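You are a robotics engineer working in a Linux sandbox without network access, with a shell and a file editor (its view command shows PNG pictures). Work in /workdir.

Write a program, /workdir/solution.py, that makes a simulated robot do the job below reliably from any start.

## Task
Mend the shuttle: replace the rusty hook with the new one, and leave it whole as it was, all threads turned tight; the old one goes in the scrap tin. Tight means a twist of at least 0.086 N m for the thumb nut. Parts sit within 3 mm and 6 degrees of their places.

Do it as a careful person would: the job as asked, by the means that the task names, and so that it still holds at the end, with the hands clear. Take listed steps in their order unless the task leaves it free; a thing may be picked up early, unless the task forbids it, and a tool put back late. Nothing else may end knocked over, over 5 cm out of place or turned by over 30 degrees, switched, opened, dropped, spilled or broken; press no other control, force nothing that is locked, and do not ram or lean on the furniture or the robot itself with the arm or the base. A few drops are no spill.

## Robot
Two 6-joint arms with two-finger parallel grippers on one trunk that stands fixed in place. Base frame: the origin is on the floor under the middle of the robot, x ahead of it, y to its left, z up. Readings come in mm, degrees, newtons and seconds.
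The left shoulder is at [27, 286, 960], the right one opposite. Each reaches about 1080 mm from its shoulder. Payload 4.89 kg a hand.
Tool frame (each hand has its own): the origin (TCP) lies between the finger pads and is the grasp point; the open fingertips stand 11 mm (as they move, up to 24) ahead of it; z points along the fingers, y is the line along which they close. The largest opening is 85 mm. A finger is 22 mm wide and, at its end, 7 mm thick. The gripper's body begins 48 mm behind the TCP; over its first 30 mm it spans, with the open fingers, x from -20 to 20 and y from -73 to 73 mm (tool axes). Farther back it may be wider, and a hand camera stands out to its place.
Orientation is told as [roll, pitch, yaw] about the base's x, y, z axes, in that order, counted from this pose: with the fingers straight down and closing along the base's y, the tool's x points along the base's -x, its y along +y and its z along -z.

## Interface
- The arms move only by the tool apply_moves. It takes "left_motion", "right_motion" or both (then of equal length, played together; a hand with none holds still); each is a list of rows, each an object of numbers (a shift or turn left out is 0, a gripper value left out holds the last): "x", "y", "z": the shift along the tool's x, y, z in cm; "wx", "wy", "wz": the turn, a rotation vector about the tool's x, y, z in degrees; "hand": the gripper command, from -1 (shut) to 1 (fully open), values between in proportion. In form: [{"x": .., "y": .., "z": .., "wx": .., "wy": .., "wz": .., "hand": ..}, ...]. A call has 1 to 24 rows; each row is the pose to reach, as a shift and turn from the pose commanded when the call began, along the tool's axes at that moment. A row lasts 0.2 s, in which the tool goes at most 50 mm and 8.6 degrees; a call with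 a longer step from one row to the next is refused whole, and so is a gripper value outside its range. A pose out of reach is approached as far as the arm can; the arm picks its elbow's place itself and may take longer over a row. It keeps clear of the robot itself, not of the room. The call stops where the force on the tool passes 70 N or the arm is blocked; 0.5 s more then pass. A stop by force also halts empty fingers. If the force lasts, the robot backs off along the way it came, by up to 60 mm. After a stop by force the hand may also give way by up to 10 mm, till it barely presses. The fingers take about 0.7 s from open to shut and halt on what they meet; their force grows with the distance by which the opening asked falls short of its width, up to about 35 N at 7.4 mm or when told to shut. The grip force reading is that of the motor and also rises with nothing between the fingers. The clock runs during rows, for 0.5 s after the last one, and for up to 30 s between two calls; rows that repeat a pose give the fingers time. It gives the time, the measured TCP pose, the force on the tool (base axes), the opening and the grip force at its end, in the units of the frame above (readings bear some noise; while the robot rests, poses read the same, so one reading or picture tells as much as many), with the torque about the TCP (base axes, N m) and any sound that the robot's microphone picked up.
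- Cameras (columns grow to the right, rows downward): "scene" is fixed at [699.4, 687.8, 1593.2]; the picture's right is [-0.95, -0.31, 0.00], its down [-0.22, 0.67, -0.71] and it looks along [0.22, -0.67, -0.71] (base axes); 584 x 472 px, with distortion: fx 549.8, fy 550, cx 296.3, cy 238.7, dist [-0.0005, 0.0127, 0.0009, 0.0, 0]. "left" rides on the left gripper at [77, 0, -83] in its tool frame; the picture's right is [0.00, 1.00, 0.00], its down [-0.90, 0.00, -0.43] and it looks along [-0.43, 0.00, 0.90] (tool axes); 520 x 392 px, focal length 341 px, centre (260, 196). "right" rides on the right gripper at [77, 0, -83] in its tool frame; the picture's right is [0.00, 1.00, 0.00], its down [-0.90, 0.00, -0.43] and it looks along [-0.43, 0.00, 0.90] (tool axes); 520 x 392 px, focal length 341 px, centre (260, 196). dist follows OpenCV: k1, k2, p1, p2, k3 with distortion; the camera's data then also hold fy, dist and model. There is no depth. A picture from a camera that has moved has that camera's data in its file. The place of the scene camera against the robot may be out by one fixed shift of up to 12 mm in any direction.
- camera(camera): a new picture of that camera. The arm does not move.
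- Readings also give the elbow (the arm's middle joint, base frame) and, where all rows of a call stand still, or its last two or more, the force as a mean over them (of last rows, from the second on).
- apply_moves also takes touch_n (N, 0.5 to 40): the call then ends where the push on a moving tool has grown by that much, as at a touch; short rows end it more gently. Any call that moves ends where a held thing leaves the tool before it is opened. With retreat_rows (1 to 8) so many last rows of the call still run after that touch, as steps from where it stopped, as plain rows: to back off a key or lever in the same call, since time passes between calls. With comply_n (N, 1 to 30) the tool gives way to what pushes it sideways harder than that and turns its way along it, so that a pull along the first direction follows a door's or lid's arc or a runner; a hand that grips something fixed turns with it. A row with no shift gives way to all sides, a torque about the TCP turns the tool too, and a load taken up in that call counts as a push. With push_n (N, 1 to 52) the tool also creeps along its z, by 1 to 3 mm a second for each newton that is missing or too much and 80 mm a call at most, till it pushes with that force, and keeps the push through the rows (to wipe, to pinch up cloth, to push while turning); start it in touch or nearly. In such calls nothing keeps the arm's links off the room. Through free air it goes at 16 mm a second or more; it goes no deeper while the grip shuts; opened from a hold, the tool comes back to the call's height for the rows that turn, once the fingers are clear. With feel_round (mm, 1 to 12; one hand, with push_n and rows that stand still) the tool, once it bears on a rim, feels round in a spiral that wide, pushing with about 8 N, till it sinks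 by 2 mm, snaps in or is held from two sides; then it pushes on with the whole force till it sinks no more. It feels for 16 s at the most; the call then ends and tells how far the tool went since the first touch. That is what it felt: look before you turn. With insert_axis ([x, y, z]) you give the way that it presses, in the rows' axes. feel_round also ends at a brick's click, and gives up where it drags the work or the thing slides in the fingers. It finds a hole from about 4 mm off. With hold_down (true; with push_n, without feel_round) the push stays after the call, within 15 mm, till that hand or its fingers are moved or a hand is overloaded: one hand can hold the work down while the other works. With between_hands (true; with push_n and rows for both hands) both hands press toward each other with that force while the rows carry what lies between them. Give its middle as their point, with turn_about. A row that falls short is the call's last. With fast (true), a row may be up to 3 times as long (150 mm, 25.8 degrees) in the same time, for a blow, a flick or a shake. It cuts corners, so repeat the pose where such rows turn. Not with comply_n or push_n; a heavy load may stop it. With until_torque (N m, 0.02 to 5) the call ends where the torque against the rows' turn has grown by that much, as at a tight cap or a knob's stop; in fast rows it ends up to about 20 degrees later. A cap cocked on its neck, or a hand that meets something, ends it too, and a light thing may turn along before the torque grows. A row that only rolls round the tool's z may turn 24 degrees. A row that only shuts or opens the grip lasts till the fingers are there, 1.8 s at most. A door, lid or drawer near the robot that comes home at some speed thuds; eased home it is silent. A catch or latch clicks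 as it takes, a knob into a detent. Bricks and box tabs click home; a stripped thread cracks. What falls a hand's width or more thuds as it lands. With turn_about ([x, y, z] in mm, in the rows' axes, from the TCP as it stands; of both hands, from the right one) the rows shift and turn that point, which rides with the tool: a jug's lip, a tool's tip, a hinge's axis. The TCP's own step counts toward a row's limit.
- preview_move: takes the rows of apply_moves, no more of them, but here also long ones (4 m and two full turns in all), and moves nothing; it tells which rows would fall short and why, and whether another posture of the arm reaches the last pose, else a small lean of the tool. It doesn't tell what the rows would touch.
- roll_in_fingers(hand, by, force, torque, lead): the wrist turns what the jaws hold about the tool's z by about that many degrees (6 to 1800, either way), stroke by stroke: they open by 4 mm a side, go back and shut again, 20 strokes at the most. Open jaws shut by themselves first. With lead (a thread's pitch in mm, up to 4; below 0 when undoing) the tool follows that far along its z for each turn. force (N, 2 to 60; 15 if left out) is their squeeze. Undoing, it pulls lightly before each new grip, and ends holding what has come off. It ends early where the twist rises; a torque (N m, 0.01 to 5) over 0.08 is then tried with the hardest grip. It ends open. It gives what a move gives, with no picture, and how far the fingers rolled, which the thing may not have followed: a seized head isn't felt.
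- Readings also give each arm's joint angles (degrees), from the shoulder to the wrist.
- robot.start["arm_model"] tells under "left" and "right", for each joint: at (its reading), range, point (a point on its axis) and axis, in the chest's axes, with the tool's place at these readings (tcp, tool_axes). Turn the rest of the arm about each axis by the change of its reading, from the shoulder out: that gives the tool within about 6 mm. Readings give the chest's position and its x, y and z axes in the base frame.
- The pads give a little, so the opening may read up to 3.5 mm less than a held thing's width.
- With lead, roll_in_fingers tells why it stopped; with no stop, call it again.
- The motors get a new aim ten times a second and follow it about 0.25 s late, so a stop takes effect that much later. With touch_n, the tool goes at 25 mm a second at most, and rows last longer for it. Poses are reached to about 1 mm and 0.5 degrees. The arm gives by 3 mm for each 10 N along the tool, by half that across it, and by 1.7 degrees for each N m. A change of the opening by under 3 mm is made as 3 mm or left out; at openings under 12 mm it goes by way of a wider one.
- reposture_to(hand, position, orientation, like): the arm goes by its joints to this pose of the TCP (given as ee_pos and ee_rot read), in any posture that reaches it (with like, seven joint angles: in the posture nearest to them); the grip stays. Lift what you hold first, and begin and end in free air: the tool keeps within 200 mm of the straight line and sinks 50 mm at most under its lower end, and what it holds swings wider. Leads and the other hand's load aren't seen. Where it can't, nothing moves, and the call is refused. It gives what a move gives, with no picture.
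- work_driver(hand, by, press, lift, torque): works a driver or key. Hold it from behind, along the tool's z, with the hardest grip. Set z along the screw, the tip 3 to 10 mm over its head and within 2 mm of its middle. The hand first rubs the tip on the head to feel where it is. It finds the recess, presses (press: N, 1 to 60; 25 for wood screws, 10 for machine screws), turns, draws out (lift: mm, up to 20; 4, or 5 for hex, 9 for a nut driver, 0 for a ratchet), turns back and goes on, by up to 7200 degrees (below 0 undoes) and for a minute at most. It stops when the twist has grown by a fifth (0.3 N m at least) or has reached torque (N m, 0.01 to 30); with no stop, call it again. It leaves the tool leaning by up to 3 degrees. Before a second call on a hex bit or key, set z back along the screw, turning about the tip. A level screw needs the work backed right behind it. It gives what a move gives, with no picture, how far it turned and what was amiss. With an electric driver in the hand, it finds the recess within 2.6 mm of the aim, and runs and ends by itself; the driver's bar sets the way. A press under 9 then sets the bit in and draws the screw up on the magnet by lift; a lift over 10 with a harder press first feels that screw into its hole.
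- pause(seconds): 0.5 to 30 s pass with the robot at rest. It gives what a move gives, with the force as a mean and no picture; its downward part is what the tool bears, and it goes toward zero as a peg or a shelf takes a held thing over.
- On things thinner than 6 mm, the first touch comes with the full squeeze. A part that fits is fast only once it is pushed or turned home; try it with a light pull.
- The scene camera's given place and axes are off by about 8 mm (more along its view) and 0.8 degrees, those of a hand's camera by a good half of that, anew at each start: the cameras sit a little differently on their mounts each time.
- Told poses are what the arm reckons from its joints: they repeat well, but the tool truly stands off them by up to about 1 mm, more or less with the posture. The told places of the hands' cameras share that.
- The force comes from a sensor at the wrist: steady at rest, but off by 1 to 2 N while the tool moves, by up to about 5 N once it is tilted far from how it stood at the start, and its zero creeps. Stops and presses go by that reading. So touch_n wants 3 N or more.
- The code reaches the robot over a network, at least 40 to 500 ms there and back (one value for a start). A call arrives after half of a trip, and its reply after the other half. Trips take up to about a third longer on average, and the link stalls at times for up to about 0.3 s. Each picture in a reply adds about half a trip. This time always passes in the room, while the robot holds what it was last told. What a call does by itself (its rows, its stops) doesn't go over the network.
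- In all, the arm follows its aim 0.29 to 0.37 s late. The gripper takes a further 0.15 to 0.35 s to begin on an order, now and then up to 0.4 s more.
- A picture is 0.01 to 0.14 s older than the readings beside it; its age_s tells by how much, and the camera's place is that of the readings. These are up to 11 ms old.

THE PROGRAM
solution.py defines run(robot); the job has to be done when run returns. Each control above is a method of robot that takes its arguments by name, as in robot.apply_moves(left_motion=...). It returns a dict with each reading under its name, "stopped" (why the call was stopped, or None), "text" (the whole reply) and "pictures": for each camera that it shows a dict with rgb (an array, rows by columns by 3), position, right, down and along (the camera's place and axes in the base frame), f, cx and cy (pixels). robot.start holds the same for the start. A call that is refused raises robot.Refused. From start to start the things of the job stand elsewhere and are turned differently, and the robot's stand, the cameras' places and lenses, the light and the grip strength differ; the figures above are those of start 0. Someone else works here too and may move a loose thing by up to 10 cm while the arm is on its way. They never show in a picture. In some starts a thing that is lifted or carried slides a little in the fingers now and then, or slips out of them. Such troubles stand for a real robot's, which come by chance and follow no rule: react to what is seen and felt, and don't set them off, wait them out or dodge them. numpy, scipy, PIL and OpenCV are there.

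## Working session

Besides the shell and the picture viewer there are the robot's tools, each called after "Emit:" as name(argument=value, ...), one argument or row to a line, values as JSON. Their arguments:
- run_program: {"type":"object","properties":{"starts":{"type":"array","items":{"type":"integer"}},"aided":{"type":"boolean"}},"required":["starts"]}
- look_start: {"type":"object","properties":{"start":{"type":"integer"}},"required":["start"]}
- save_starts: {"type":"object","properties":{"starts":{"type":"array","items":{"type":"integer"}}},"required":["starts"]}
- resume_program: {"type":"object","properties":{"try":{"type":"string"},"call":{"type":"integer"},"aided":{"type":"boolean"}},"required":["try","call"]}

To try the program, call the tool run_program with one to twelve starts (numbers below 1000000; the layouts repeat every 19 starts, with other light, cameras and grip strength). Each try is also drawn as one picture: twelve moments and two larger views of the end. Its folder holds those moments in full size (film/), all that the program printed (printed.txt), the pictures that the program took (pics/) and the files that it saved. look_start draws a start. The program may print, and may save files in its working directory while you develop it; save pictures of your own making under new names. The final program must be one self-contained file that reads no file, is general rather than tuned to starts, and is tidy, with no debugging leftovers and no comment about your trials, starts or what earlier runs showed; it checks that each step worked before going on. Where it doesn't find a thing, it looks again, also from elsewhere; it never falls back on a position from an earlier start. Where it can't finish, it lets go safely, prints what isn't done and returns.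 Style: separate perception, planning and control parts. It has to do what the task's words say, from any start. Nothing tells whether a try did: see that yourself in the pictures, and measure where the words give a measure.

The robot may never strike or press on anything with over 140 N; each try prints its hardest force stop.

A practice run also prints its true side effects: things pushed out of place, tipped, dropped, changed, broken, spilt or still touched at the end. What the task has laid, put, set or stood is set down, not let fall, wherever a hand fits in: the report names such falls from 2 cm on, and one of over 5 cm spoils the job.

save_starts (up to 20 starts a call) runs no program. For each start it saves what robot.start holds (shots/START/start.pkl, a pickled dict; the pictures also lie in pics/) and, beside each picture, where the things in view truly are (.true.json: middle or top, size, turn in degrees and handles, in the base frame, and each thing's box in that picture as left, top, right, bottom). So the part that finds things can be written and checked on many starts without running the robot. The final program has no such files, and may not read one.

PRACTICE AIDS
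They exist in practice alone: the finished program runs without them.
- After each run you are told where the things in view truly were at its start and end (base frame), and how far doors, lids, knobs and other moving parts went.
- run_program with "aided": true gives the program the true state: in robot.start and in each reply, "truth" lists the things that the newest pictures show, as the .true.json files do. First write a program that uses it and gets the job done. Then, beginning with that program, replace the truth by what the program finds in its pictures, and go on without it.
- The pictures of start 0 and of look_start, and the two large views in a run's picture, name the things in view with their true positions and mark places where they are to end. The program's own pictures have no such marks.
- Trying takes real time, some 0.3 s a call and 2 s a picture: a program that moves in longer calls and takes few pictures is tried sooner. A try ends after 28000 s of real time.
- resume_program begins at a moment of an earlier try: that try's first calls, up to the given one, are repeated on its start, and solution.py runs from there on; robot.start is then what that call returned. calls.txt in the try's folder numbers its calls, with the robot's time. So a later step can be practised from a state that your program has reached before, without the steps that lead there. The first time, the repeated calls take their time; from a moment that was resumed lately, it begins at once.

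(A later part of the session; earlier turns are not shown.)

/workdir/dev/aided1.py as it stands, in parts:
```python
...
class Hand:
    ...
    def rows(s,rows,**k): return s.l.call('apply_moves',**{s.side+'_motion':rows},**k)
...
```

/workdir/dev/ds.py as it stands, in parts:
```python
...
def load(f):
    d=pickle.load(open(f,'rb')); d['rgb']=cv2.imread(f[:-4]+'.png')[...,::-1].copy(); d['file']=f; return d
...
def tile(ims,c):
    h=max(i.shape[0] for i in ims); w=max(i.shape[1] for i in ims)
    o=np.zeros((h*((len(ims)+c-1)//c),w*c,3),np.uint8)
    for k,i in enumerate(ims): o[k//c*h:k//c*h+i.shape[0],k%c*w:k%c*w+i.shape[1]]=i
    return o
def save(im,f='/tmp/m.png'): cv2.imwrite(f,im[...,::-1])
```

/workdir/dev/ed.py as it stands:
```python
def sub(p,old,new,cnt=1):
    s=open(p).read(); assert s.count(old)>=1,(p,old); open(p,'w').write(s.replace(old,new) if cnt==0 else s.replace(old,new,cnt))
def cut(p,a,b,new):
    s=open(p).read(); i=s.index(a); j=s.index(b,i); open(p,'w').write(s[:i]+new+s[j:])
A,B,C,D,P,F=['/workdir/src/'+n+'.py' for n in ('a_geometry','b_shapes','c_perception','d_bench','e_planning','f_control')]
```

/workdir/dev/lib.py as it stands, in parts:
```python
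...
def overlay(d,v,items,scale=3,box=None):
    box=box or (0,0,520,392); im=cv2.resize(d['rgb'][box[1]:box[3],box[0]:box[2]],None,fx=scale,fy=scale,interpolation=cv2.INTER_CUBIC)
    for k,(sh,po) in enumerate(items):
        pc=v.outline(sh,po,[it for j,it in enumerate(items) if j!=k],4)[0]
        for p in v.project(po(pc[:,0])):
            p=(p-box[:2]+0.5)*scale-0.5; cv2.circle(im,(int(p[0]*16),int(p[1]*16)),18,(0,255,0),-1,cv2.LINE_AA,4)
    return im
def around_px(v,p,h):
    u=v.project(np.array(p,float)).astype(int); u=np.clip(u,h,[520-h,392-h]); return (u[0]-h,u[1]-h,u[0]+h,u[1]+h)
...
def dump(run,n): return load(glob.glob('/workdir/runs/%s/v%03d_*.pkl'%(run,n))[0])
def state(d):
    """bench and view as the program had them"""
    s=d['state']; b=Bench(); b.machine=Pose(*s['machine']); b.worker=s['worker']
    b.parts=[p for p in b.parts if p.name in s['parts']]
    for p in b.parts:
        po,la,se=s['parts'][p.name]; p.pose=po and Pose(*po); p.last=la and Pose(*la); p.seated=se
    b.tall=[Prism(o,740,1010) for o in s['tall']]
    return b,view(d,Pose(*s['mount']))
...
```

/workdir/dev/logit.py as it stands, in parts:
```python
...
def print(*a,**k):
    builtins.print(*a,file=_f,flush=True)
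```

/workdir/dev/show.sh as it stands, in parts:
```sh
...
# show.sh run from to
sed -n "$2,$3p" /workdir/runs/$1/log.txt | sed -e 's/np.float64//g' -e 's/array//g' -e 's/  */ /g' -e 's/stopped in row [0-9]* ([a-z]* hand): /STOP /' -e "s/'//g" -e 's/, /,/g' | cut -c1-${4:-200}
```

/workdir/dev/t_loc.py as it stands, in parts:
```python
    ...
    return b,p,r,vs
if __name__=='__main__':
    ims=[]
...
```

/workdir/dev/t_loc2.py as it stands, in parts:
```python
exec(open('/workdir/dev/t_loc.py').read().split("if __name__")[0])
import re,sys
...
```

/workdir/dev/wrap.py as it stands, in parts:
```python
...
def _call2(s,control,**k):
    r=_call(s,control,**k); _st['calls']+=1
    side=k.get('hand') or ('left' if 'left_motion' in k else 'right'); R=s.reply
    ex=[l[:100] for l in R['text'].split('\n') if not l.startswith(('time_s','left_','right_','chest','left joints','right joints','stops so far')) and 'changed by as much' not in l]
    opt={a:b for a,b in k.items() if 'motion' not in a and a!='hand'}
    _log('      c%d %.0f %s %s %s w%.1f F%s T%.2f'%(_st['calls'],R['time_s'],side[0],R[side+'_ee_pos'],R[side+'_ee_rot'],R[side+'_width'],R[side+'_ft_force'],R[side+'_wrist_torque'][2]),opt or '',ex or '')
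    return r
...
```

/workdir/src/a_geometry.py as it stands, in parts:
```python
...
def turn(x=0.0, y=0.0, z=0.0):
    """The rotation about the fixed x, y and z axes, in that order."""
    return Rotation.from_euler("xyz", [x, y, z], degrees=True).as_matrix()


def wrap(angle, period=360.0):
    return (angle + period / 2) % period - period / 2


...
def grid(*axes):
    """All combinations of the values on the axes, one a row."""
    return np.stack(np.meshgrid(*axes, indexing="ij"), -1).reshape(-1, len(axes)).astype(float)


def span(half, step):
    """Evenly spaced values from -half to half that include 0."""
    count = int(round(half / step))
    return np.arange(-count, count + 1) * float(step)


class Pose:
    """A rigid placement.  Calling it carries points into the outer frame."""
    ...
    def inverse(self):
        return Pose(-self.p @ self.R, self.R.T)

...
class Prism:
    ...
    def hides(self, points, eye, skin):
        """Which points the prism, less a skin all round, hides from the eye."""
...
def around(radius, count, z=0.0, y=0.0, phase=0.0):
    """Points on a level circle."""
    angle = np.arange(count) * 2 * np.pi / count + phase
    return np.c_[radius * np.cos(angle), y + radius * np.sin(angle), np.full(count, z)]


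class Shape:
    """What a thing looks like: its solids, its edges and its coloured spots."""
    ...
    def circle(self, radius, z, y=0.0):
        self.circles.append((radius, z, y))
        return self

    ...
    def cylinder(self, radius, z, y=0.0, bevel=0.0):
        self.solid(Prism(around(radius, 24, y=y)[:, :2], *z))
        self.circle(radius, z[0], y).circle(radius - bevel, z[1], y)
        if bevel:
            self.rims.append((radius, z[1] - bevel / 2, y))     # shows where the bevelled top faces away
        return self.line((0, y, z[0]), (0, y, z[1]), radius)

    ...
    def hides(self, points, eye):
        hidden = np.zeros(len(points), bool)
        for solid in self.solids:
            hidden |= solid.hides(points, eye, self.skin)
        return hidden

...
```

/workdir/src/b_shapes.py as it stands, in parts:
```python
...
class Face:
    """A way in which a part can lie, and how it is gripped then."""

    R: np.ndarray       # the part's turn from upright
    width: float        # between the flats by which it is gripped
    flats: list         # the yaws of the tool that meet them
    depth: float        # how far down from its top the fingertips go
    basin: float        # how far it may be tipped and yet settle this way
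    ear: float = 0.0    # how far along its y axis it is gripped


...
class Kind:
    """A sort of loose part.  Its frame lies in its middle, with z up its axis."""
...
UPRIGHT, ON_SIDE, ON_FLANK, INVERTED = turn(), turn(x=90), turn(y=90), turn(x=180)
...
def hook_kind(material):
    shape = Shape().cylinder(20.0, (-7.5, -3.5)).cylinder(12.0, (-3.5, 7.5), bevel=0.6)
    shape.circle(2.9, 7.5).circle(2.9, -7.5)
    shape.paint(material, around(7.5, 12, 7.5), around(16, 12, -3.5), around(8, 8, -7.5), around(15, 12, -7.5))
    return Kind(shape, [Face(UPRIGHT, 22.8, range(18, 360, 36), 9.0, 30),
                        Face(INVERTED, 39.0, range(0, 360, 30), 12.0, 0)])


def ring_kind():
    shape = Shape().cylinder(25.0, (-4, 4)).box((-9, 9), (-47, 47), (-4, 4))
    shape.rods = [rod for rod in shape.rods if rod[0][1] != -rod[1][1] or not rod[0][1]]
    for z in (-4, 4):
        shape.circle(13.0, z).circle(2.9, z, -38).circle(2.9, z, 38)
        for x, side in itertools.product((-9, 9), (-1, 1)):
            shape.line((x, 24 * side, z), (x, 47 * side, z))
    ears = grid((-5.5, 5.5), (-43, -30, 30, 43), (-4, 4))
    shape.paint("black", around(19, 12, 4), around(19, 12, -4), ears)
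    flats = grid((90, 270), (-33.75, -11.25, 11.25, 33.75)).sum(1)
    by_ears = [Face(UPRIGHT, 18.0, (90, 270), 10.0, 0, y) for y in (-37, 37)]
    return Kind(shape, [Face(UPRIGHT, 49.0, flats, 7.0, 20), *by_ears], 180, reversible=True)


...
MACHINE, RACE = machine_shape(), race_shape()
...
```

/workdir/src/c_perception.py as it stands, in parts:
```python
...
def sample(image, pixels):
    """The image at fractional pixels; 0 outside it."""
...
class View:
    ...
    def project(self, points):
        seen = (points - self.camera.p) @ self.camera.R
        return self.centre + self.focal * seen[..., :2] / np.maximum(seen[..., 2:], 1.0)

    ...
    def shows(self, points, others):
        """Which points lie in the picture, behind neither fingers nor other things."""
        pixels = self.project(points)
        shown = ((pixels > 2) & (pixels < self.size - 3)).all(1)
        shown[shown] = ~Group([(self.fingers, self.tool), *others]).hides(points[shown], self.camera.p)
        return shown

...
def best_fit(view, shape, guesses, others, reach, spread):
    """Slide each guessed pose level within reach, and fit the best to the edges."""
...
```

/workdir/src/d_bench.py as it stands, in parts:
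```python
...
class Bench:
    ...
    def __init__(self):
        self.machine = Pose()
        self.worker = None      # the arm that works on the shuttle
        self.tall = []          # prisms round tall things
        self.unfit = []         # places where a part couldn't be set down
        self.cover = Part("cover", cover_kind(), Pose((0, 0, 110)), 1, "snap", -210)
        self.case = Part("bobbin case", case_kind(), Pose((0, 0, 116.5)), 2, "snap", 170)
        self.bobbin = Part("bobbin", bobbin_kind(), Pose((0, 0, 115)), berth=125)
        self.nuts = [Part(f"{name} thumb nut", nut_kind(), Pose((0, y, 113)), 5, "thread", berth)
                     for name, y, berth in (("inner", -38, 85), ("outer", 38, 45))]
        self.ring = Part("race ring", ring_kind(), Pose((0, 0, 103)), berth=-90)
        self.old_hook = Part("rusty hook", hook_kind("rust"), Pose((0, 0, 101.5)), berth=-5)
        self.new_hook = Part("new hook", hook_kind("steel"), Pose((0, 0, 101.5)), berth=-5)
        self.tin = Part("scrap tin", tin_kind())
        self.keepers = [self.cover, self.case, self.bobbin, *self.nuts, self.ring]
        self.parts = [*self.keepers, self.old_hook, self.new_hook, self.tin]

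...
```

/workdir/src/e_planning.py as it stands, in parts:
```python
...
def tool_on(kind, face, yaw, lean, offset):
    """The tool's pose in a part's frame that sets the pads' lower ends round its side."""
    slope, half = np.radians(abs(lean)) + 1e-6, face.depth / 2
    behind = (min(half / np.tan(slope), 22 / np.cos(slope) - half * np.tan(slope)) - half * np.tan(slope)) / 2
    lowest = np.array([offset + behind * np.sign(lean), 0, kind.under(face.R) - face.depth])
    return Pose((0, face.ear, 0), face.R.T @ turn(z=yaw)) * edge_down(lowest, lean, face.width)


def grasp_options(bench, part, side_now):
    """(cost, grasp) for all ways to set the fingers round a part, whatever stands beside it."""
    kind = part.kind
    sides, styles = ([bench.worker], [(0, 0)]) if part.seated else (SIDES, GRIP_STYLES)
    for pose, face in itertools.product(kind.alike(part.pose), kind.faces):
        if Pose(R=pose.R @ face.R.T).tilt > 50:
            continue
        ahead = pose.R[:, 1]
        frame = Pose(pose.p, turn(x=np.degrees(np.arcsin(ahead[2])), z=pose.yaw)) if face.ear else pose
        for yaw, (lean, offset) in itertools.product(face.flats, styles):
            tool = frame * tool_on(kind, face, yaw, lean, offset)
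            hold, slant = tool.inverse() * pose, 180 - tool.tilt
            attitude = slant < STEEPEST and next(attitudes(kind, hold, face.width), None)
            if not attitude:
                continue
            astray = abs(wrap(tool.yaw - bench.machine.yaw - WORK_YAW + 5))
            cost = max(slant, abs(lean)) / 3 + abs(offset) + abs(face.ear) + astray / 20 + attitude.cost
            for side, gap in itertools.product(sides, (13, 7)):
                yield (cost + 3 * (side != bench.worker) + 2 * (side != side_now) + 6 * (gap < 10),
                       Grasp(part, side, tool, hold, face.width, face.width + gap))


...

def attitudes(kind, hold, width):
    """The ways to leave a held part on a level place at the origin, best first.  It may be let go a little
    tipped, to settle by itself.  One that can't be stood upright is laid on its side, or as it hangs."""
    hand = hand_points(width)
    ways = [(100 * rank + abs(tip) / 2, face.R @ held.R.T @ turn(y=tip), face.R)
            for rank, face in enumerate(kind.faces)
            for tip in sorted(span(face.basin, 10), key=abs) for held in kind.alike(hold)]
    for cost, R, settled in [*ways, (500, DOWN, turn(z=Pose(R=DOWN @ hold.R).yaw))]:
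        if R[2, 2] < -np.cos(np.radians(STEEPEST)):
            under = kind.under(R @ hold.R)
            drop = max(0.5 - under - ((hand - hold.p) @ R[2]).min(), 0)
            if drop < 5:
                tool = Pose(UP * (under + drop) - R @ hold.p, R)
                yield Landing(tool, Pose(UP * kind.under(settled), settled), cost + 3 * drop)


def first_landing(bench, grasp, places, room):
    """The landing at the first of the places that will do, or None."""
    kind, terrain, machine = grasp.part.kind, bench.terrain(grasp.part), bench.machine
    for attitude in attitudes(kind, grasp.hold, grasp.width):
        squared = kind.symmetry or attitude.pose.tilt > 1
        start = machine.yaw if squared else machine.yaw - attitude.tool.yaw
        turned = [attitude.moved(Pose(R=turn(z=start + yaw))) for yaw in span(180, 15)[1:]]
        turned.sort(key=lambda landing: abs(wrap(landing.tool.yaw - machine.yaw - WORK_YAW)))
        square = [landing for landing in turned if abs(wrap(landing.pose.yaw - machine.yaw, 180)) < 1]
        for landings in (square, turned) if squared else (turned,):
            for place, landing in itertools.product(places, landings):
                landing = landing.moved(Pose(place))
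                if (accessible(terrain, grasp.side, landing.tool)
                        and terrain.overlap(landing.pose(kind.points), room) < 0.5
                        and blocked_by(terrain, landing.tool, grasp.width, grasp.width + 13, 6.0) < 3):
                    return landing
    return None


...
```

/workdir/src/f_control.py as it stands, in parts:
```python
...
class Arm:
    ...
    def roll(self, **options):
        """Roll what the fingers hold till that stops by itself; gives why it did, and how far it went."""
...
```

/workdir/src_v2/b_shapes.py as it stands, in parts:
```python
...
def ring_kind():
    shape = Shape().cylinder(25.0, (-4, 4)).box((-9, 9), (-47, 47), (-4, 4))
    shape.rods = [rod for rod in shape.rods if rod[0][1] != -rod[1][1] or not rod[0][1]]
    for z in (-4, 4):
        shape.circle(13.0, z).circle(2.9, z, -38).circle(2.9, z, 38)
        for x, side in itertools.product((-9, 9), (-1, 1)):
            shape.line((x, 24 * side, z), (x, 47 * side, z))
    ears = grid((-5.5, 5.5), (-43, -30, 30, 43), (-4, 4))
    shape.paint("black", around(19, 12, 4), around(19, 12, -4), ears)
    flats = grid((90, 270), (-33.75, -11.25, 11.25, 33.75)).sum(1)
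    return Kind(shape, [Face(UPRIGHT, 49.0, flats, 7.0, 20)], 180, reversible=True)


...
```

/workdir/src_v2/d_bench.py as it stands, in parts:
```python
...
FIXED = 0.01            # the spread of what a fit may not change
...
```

```bash
cd /workdir; python - <<'E'
exec(open('/workdir/dev/ed.py').read())
sub(B,'''    ear: float = 0.0    # how far along its y axis it is gripped
''','')
sub(B,'''    by_ears = [Face(UPRIGHT, 18.0, (90, 270), 10.0, 0, y) for y in (-37, 37)]
    return Kind(shape, [Face(UPRIGHT, 49.0, flats, 7.0, 20), *by_ears], 180, reversible=True)''','''    return Kind(shape, [Face(UPRIGHT, 49.0, flats, 7.0, 20)], 180, reversible=True)''')
sub(P,'''    return Pose((0, face.ear, 0), face.R.T @ turn(z=yaw)) * edge_down''','''    return Pose(R=face.R.T @ turn(z=yaw)) * edge_down''')
sub(P,'''        ahead = pose.R[:, 1]
        frame = Pose(pose.p, turn(x=np.degrees(np.arcsin(ahead[2])), z=pose.yaw)) if face.ear else pose
        for yaw, (lean, offset) in itertools.product(face.flats, styles):
            tool = frame * tool_on(kind, face, yaw, lean, offset)
''','''        for yaw, (lean, offset) in itertools.product(face.flats, styles):
            tool = pose * tool_on(kind, face, yaw, lean, offset)
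''')
sub(P,'''+ abs(offset) + abs(face.ear) + astray / 20''','''+ abs(offset) + astray / 20''')
s=open('/workdir/src_v2/e_planning.py').read()
cut(P,'def attitudes(','def first_landing(',s[s.index('def attitudes('):s.index('def first_landing(')])
E
cat > /tmp/t4.py <<'E'
exec(open('/workdir/dev/t_loc.py').read().split("if __name__")[0])
def rect(d,v,c,yaw,z,half=24,res=0.2):
    g=grid(span(half,res),span(half,res),(z,)); n=len(span(half,res))
    po=Pose(c,turn(z=yaw)); pts=po(g); px=v.project(pts)
    im=sample(d['rgb'].astype(np.float32),px).reshape(n,n,3)
    return im.transpose(1,0,2)[::-1].astype(np.uint8).copy()
ims=[];rows=[]
for f in sorted(glob.glob('/workdir/runs/0[12][018]_start*/v*.pkl')):
    d=load(f)
    if 'state' not in d or d['tag']=='cal': continue
    t=[t for t in d['truth'] if t['name']=='new hook']
    if not t: continue
    t=t[0]; dist=np.linalg.norm(np.array(t['centre'])-d['p'])
    if dist<85 and t['tilt']<5:
        try: b,v=state(d)
        except Exception as e: continue
        if b.ring.seated: continue
        rows.append((f,d['tag'],round(dist),t['centre'][2],round(wrap(t['yaw']+90)),round(v.tool.yaw)))
        po=best_fit(v,b.new_hook.kind.shape,[Pose(np.array(t['centre'])+[0,0,0.5])],[],2,(2,2,FIXED,FIXED,FIXED,FIXED)).pose
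        im=rect(d,v,po.p,t['yaw']+90,-2.5); cv2.putText(im,'%s %s %s'%(f.split('/')[3][2:].replace('start',''),f.split('/')[4][1:4],d['tag'][:4]),(2,12),0,0.45,(255,255,0)); ims.append(im)
print(len(ims)); 
for r in rows: print(r)
save(tile(ims[:40],8))
E
OMP_NUM_THREADS=1 python /tmp/t4.py | cut -c1-120 | head -50
```

```text
74
('/workdir/runs/018_start0/v039_approach.pkl', 'approach', 59, 747.0, 71, 54)
('/workdir/runs/018_start0/v040_carry.pkl', 'carry', 24, 824.0, 101, 84)
('/workdir/runs/018_start0/v041_set_down.pkl', 'set_down', 60, 747.0, 101, 84)
('/workdir/runs/018_start0/v042_approach.pkl', 'approach', 58, 747.0, 101, 84)
('/workdir/runs/018_start0/v043_carry.pkl', 'carry', 22, 878.0, 107, 90)
('/workdir/runs/018_start0/v044_look_at_shuttle.pkl', 'look_at_shuttle', 61, 841.0, 107, 90)
('/workdir/runs/018_start0/v046_approach.pkl', 'approach', 57, 841.0, 107, 90)
('/workdir/runs/018_start0/v048_approach.pkl', 'approach', 58, 841.0, 107, 90)
('/workdir/runs/018_start0/v050_approach.pkl', 'approach', 57, 841.0, 107, 90)
('/workdir/runs/018_start0/v052_approach.pkl', 'approach', 58, 841.0, 107, 90)
('/workdir/runs/018_start0/v053_carry.pkl', 'carry', 22, 878.0, 109, 90)
('/workdir/runs/018_start0/v054_look_at_shuttle.pkl', 'look_at_shuttle', 62, 841.0, 109, 90)
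('/workdir/runs/018_start0/v056_carry.pkl', 'carry', 52, 841.0, 109, 79)
('/workdir/runs/018_start1/v044_approach.pkl', 'approach', 58, 747.0, -13, -126)
('/workdir/runs/018_start1/v045_carry.pkl', 'carry', 23, 877.0, -145, 90)
('/workdir/runs/018_start1/v046_look_at_shuttle.pkl', 'look_at_shuttle', 62, 841.0, -145, 90)
('/workdir/runs/018_start15/v039_approach.pkl', 'approach', 59, 747.0, -31, 126)
('/workdir/runs/018_start15/v040_carry.pkl', 'carry', 24, 867.0, -66, 96)
('/workdir/runs/018_start15/v041_set_down.pkl', 'set_down', 59, 747.0, -65, 96)
('/workdir/runs/018_start15/v042_approach.pkl', 'approach', 57, 747.0, -65, 96)
('/workdir/runs/018_start15/v043_carry.pkl', 'carry', 20, 878.0, -71, 90)
('/workdir/runs/018_start15/v044_look_at_shuttle.pkl', 'look_at_shuttle', 60, 841.0, -71, 90)
('/workdir/runs/018_start15/v046_carry.pkl', 'carry', 50, 841.0, -71, 79)
('/workdir/runs/018_start4/v049_approach.pkl', 'approach', 59, 747.0, -167, 18)
('/workdir/runs/018_start4/v050_carry.pkl', 'carry', 24, 868.0, -93, 93)
('/workdir/runs/018_start4/v051_set_down.pkl', 'set_down', 59, 747.0, -92, 93)
('/workdir/runs/018_start4/v052_approach.pkl', 'approach', 57, 747.0, -92, 93)
('/workdir/runs/018_start4/v053_carry.pkl', 'carry', 22, 878.0, -95, 90)
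('/workdir/runs/018_start4/v054_look_at_shuttle.pkl', 'look_at_shuttle', 59, 841.0, -96, 90)
('/workdir/runs/018_start4/v056_carry.pkl', 'carry', 51, 841.0, -96, 79)
('/workdir/runs/020_start2/v056_approach.pkl', 'approach', 59, 747.0, -173, 54)
('/workdir/runs/020_start2/v059_approach.pkl', 'approach', 58, 747.0, 177, -72)
('/workdir/runs/020_start2/v060_carry.pkl', 'carry', 23, 877.0, -21, 90)
('/workdir/runs/020_start2/v061_look_at_shuttle.pkl', 'look_at_shuttle', 61, 841.0, -21, 90)
('/workdir/runs/020_start2/v063_look_at_shuttle.pkl', 'look_at_shuttle', 61, 841.0, -21, 90)
('/workdir/runs/020_start2/v070_carry.pkl', 'carry', 51, 841.0, -21, 79)
('/workdir/runs/020_start2/v074_carry.pkl', 'carry', 52, 841.0, -21, 79)
('/workdir/runs/021_start12/v080_approach.pkl', 'approach', 58, 747.0, -45, 54)
('/workdir/runs/021_start12/v081_inspect.pkl', 'inspect', 80, 747.0, -25, 90)
('/workdir/runs/021_start12/v083_approach.pkl', 'approach', 59, 747.0, -25, 81)
('/workdir/runs/021_start12/v084_carry.pkl', 'carry', 23, 877.0, -16, 90)
('/workdir/runs/021_start12/v085_look_at_shuttle.pkl', 'look_at_shuttle', 61, 841.0, -16, 90)
('/workdir/runs/021_start12/v124_carry.pkl', 'carry', 63, 841.0, -16, 90)
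('/workdir/runs/021_start12/v125_look_at_shuttle.pkl', 'look_at_shuttle', 62, 841.0, -16, 90)
('/workdir/runs/021_start12/v127_carry.pkl', 'carry', 66, 841.0, -16, 90)
('/workdir/runs/021_start12/v128_look_at_shuttle.pkl', 'look_at_shuttle', 62, 841.0, -16, 90)
('/workdir/runs/021_start12/v141_carry.pkl', 'carry', 57, 841.0, -16, 75)
('/workdir/runs/021_start12/v142_look_at_shuttle.pkl', 'look_at_shuttle', 61, 841.0, -16, 90)
('/workdir/runs/021_start13/v053_inspect.pkl', 'inspect', 82, 747.0, -177, -89)
```

View /tmp/m.png

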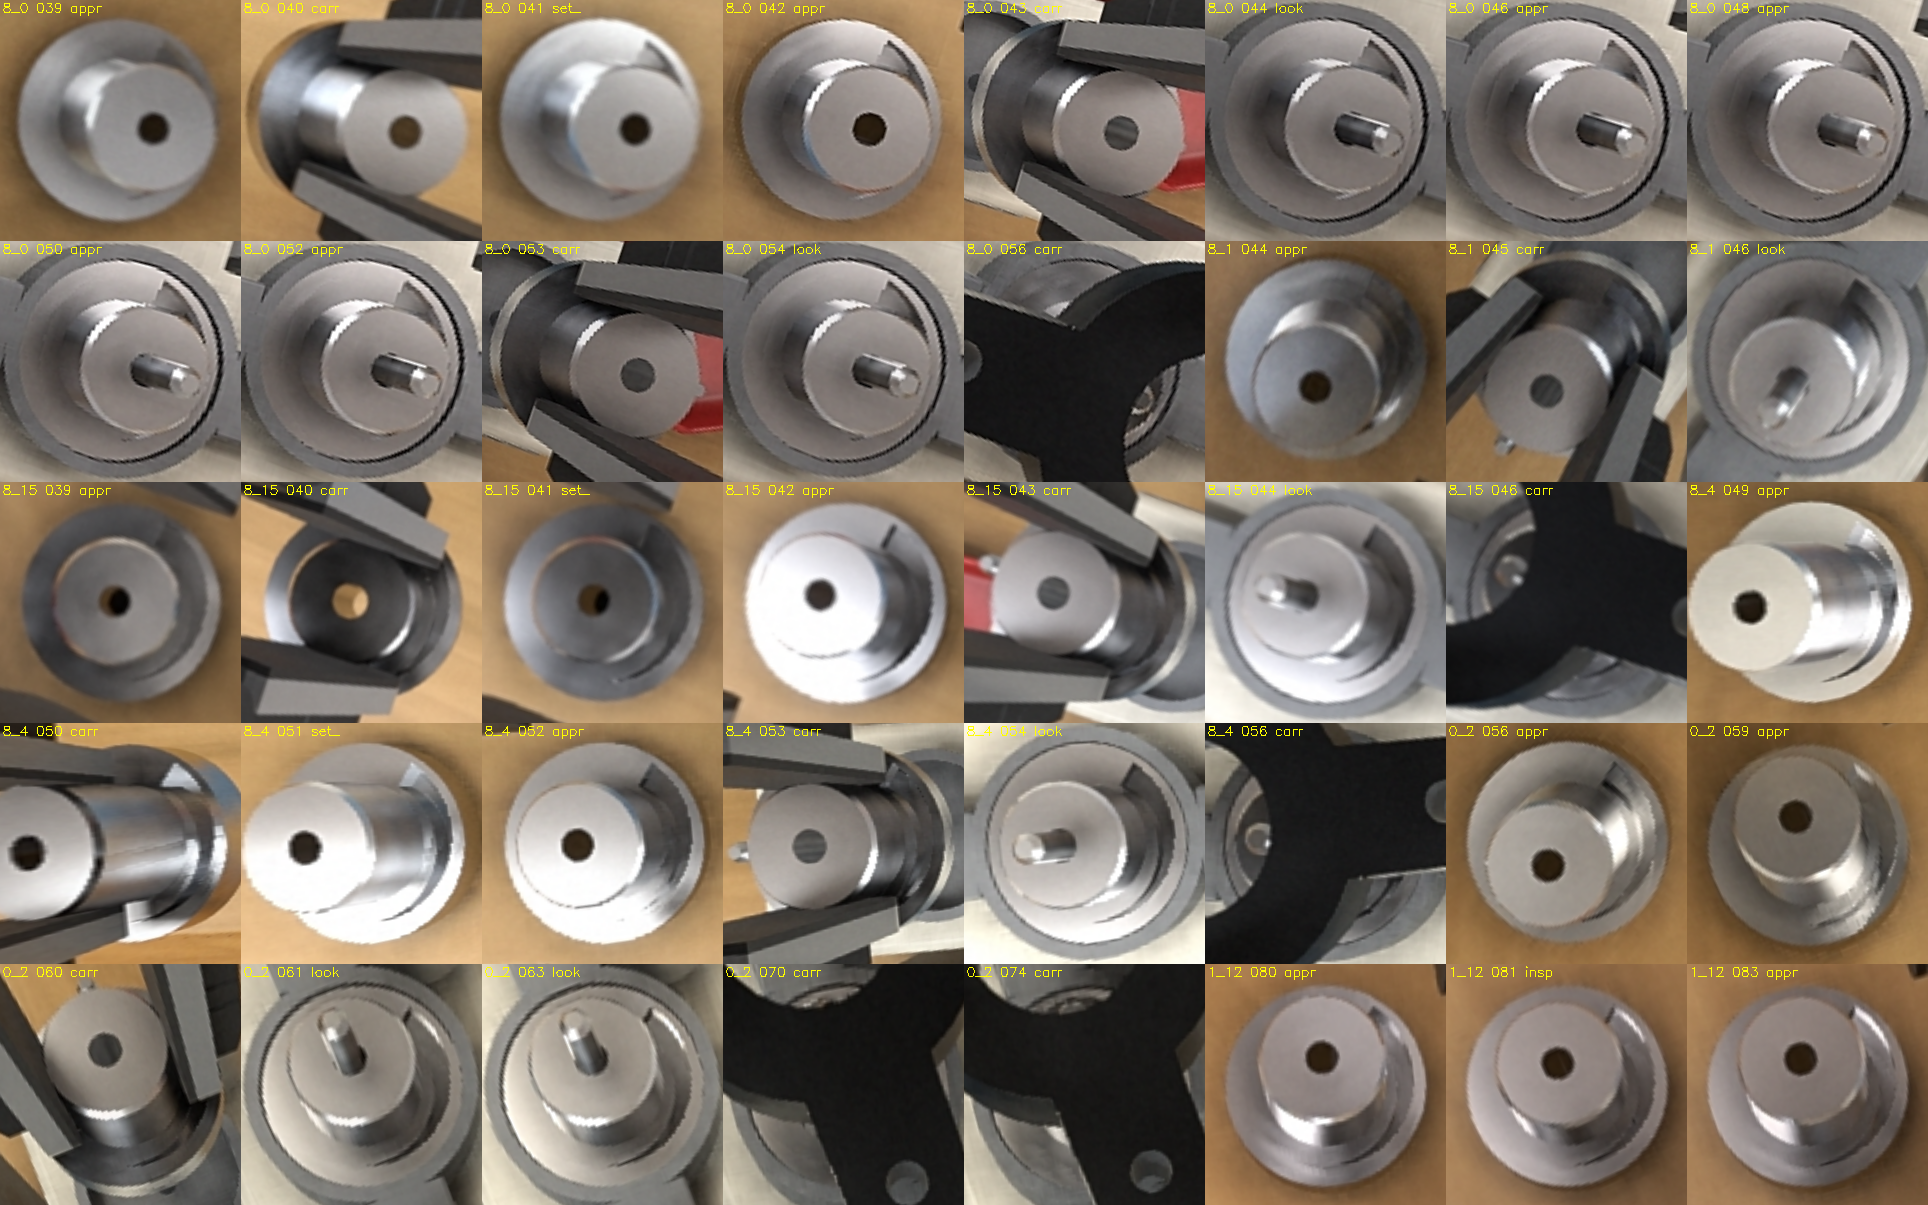

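```bash
cd /workdir; cat > dev/beak_ds.py <<'E'
exec(open('/workdir/dev/t_loc.py').read().split("if __name__")[0])
def beak_views(name,maxd=85):
    out=[]
    for f in sorted(glob.glob('/workdir/runs/0[12][0-9]_start*/v*.pkl')):
        if not any(t in f for t in ('approach','look_at','inspect','set_down','beak')): continue
        d=load(f)
        if 'state' not in d: continue
        t=[t for t in d['truth'] if t['name']==name]
        if not t: continue
        t=t[0]; dist=np.linalg.norm(np.array(t['centre'])-d['p'])
        if dist<maxd and t['tilt']<3:
            try: b,v=state(d)
            except Exception as e: continue
            if t['centre'][2]>800 and any(np.linalg.norm(np.array(o['centre'][:2])-t['centre'][:2])<45 and o['centre'][2]>800 for o in d['truth'] if o['name'] in('race ring','wound bobbin','bobbin case','shuttle cover')): continue
            s=best_fit(v,(b.new_hook if 'new' in name else b.old_hook).kind.shape,[Pose(np.array(t['centre'])+[0,0,0.5])],[(RACE,b.machine)],2,(2,2,FIXED,FIXED,FIXED,FIXED))
            if s.edges>0.5: out.append((d,v,Pose(s.pose.p,turn(z=t['yaw']+90)),b))
    return out
E
cat > /tmp/t4.py <<'E'
exec(open('/workdir/dev/beak_ds.py').read())
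ims=[]
for name in ('rusty hook','new hook'):
    V=beak_views(name); print(len(V)); sh=hook_kind('steel').shape
    for z in (-3.5,-2.5,-1.5,-0.5):
        half,res=21,0.1; g=grid(span(half,res),span(half,res),(z,)); n=len(span(half,res)); acc=np.zeros(len(g)); cnt=np.zeros(len(g))+1e-3
        hub=Shape(skin=-0.8).cylinder(12,(-3.5,7.5))
        for d,v,po,b in V[::1 if 'new' in name else 2]:
            vis=~hub.hides(g,po.inverse()(v.camera.p)); m=np.linalg.norm(v.grain,axis=2)
            acc+=sample(m,v.project(po(g)))*vis; cnt+=vis
        im=np.clip(acc/cnt*330,0,255).reshape(n,n).T[::-1].astype(np.uint8); im=np.dstack([im]*3).copy()
        for r in (14,16,18,20): 
            for a in range(0,360,10): cv2.circle(im,(int(210+10*r*np.cos(np.radians(a))),int(210-10*r*np.sin(np.radians(a)))),1,(255,0,0) if a%30 else (0,255,0),-1)
        cv2.putText(im,'%s z %.1f'%(name,z),(2,14),0,0.6,(255,255,0)); ims.append(im)
    if 'rust' in name: extra=[overlay(d,v,[],3,around_px(v,po.p,70)) for d,v,po,b in V[:40:10]]
save(tile(ims+extra,4))
E
OMP_NUM_THREADS=1 python /tmp/t4.py
```

```text
35
37
```

View /tmp/m.png

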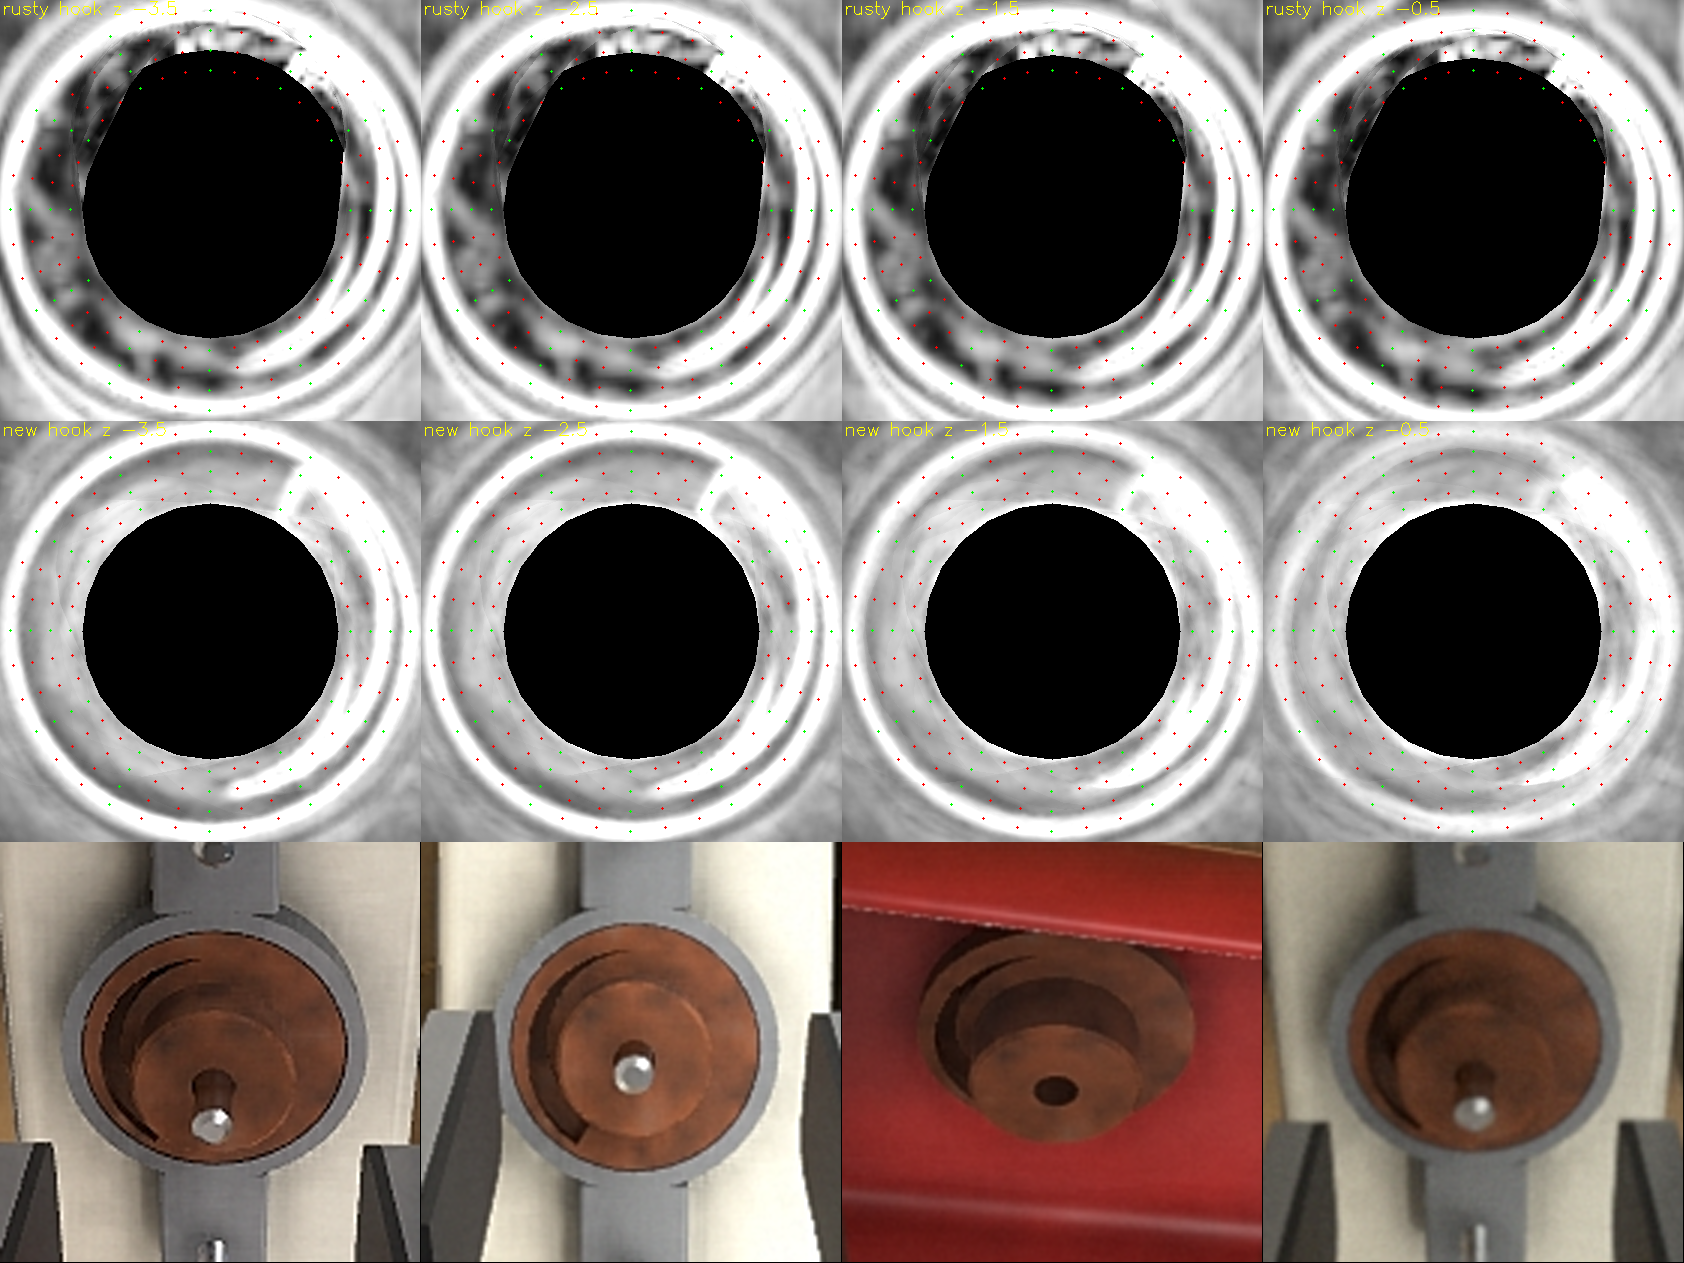

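```bash
cd /workdir; cat > /tmp/t4.py <<'E'
exec(open('/workdir/dev/beak_ds.py').read())
import matplotlib
E
python -c "import matplotlib" 2>&1; cat > /tmp/t4.py <<'E'
exec(open('/workdir/dev/beak_ds.py').read())
V=beak_views('new hook',100)
hub=Shape(skin=-0.7).cylinder(12,(-3.5,7.5))
ims=[];data=[]
R=np.arange(12.5,20.01,0.25)
for d,v,po,b in V:
    g=np.stack([around(r,360,-3.0) for r in R]); pts=po(g.reshape(-1,3))
    vis=(~hub.hides(g.reshape(-1,3),po.inverse()(v.camera.p))&v.shows(pts,[(RACE,b.machine)] if False else [])).reshape(len(R),360)
    I=sample(v.colour[...,2].copy(),v.project(po(g)))
    data.append((d['file'],I,vis,v.tool.yaw-po.yaw))
    im=np.clip((I-np.median(I))*200+128,0,255).astype(np.uint8); im=np.dstack([im]*3); im[~vis]=(60,0,0)
    im=np.roll(im,180,1)[::-1]; im=cv2.resize(im,None,fx=1.7,fy=2.2); cv2.putText(im,d['file'].split('/')[3][4:]+d['tag'][:4],(2,12),0,0.4,(255,255,0)); im[-2:]=0; im[:,-3:]=0; ims.append(im)
pickle.dump(data,open('/tmp/beak.pkl','wb')); print(len(V))
save(tile(ims[:48],3))
E
OMP_NUM_THREADS=1 python /tmp/t4.py
```

```text
Traceback (most recent call last):
  File "<string>", line 1, in <module>
    import matplotlib
ModuleNotFoundError: No module named 'matplotlib'
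46
```

View /tmp/m.png

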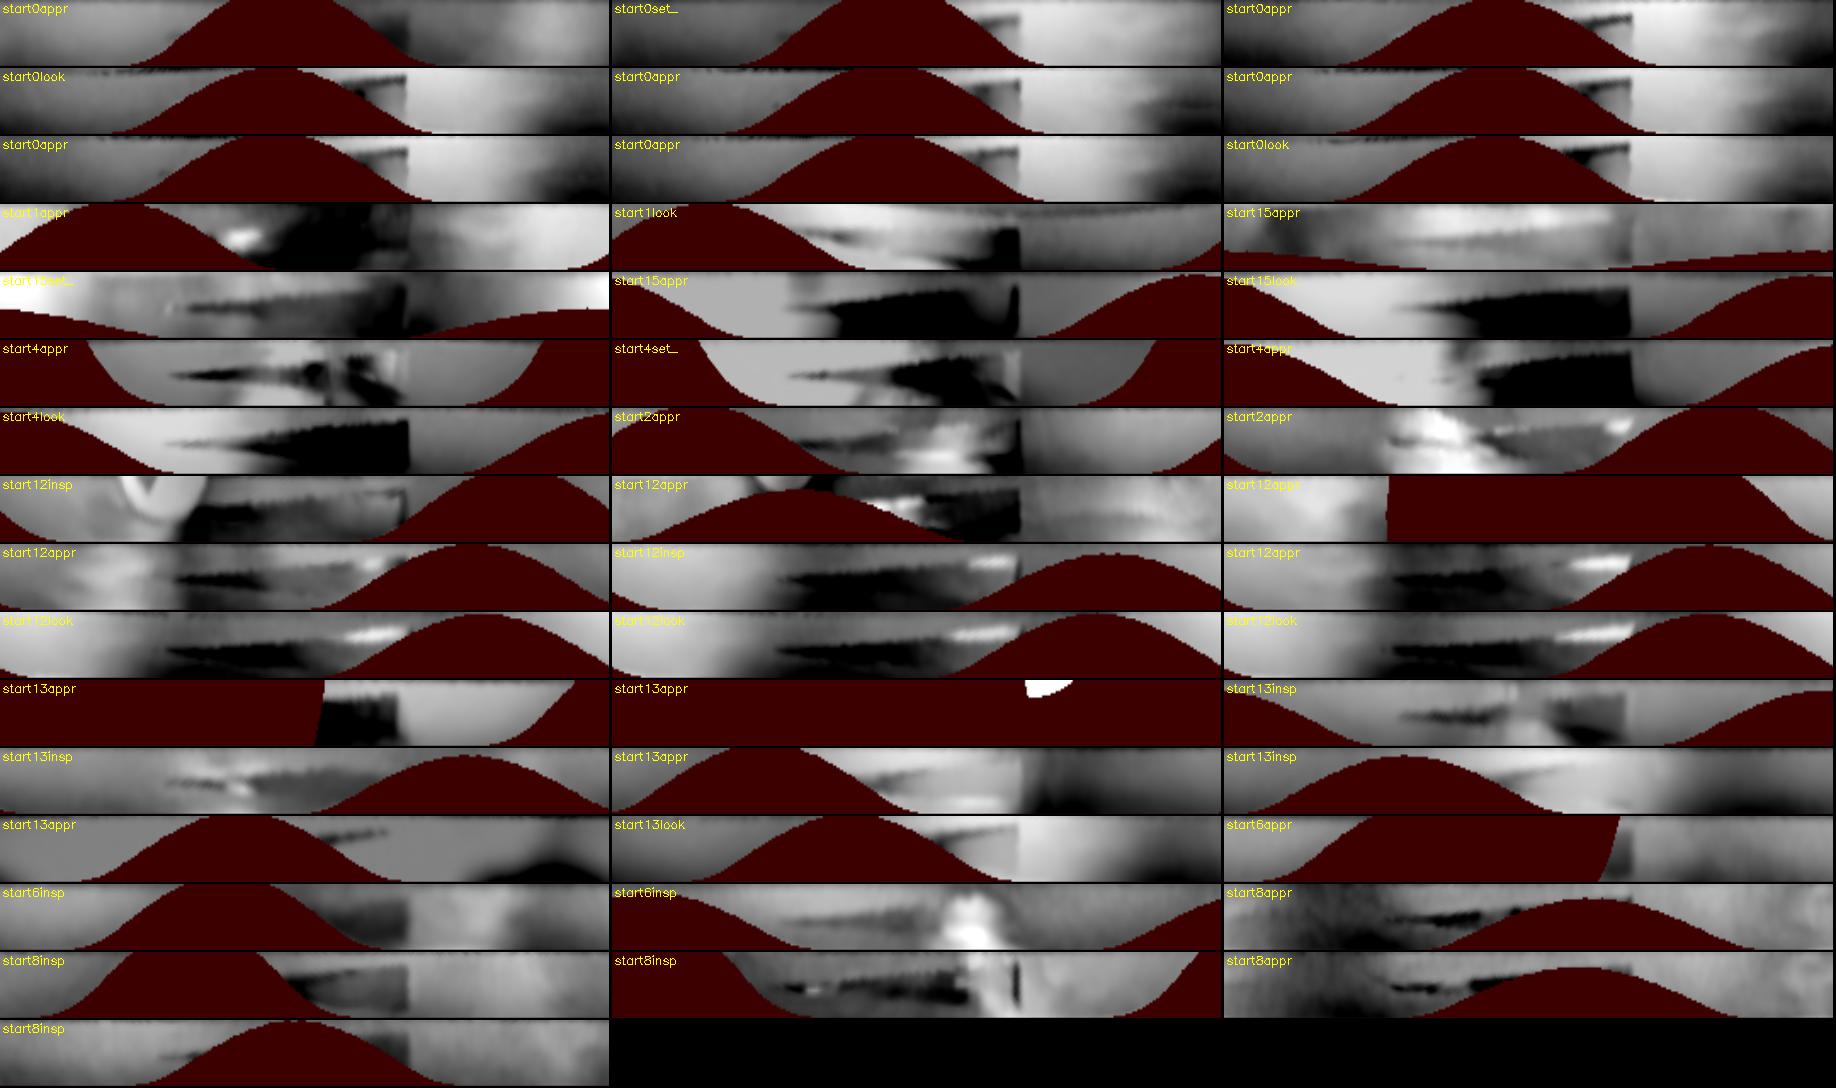

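```bash
cd /workdir; cat >> src/d_bench.py.new <<'E'
E
rm src/d_bench.py.new; cat > /tmp/t5.py <<'E'
exec(open('/workdir/dev/beak_ds.py').read())
from scipy.ndimage import gaussian_filter1d as G, uniform_filter1d as U
data=pickle.load(open('/tmp/beak.pkl','rb')); R=np.arange(12.5,20.01,0.25)
def feats(I,vis):
    band=(R>=14.5)&(R<=18)
    fine=G(I,1.0,axis=1,order=1,mode='wrap'); wide=G(I,5.0,axis=1,order=1,mode='wrap')
    step=np.sqrt(np.abs(fine-wide))
    rough=np.sqrt(np.abs(G(I,1.5,axis=0,order=2)))
    ok=vis[band]
    return (step[band]*ok).sum(0),(rough[band]*ok).sum(0),ok.sum(0).astype(float)
def est(items,w):
    s,r,n=[sum(x) for x in zip(*[feats(I,vis) for _,I,vis,_ in items])]
    step=(s+3*s.sum()/n.sum())/(n+3); step=step/np.median(step)
    m=r.sum()/n.sum(); r=(r+3*m)/(n+3)/m
    before=np.roll(U(r,131,mode='wrap'),70); near=np.roll(U(r,21,mode='wrap'),13)-np.roll(U(r,21,mode='wrap'),-13)
    sc=step+w[0]*before+w[1]*near
    k=sc.argmax(); far=np.abs(wrap(np.arange(360)-k))>12
    return wrap(k-60),sc[k]-sc[far].max()
import collections
groups=collections.defaultdict(list)
for it in data: groups[it[0].split('/')[3]].append(it)
for w in ((0,0),(2,0),(4,0),(2,1),(4,1),(3,2)):
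    e=[est([it],w) for it in data if it[2].mean()>0.4]; print(w,sum(abs(x[0])<5 for x in e),len(e),[(int(x[0]),round(x[1],1)) for x in e if abs(x[0])>=5], np.mean([x[0] for x in e if abs(x[0])<5]).round(1),np.std([x[0] for x in e if abs(x[0])<5]).round(1))
    print('    ',[(int(est(g,w)[0]),round(est(g,w)[1],1)) for g in groups.values()])
E
python /tmp/t5.py | sed 's/np.float64//g'
```

```text
(0, 0) 34 43 [(-59, (0.1)), (-81, (0.1)), (-5, (0.6)), (-14, (0.4)), (-92, (0.3)), (-72, (0.3)), (-43, (2.0)), (-47, (0.3)), (-72, (0.5))] -1.0 1.1
     [(-1, (1.3)), (-1, (1.4)), (-2, (3.0)), (-1, (2.0)), (0, (1.8)), (-1, (3.0)), (-6, (0.2)), (0, (0.9)), (0, (2.6))]
(2, 0) 36 43 [(-8, (0.2)), (-5, (1.5)), (-6, (0.6)), (-72, (0.1)), (-43, (1.5)), (-47, (0.1)), (-71, (0.1))] -1.1 1.1
     [(-1, (1.9)), (-1, (1.5)), (-2, (3.6)), (-1, (2.6)), (0, (2.4)), (-1, (3.3)), (-6, (1.5)), (0, (1.3)), (0, (2.8))]
(4, 0) 37 43 [(-8, (0.6)), (-5, (1.4)), (-6, (0.7)), (14, (0.2)), (-43, (1.0)), (-17, (0.0))] -1.0 1.1
     [(-1, (2.5)), (-1, (1.6)), (-2, (3.9)), (-1, (2.7)), (0, (2.5)), (-1, (3.4)), (-6, (1.8)), (0, (1.6)), (0, (3.0))]
(2, 1) 37 43 [(-8, (0.8)), (-5, (1.2)), (-6, (0.7)), (-56, (0.3)), (-36, (0.1)), (-16, (0.4))] -1.0 1.1
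     [(-1, (3.0)), (-1, (1.6)), (-2, (3.5)), (-1, (2.7)), (0, (3.3)), (-1, (3.9)), (-6, (1.5)), (0, (1.4)), (0, (2.9))]
(4, 1) 37 43 [(-8, (1.3)), (-5, (1.4)), (-6, (1.1)), (-50, (0.2)), (-21, (0.2)), (-16, (0.3))] -1.0 1.1
     [(-1, (3.3)), (-1, (1.9)), (-2, (3.7)), (-1, (2.9)), (0, (3.4)), (-1, (4.0)), (-6, (1.8)), (0, (1.4)), (0, (3.0))]
(3, 2) 37 43 [(-87, (0.3)), (-8, (1.5)), (-6, (0.4)), (-50, (0.5)), (-21, (1.2)), (-16, (0.5))] -1.1 1.1
     [(-1, (3.1)), (-1, (1.5)), (-2, (3.5)), (-1, (2.9)), (0, (4.0)), (-1, (4.6)), (-6, (1.8)), (0, (1.3)), (0, (2.9))]
```

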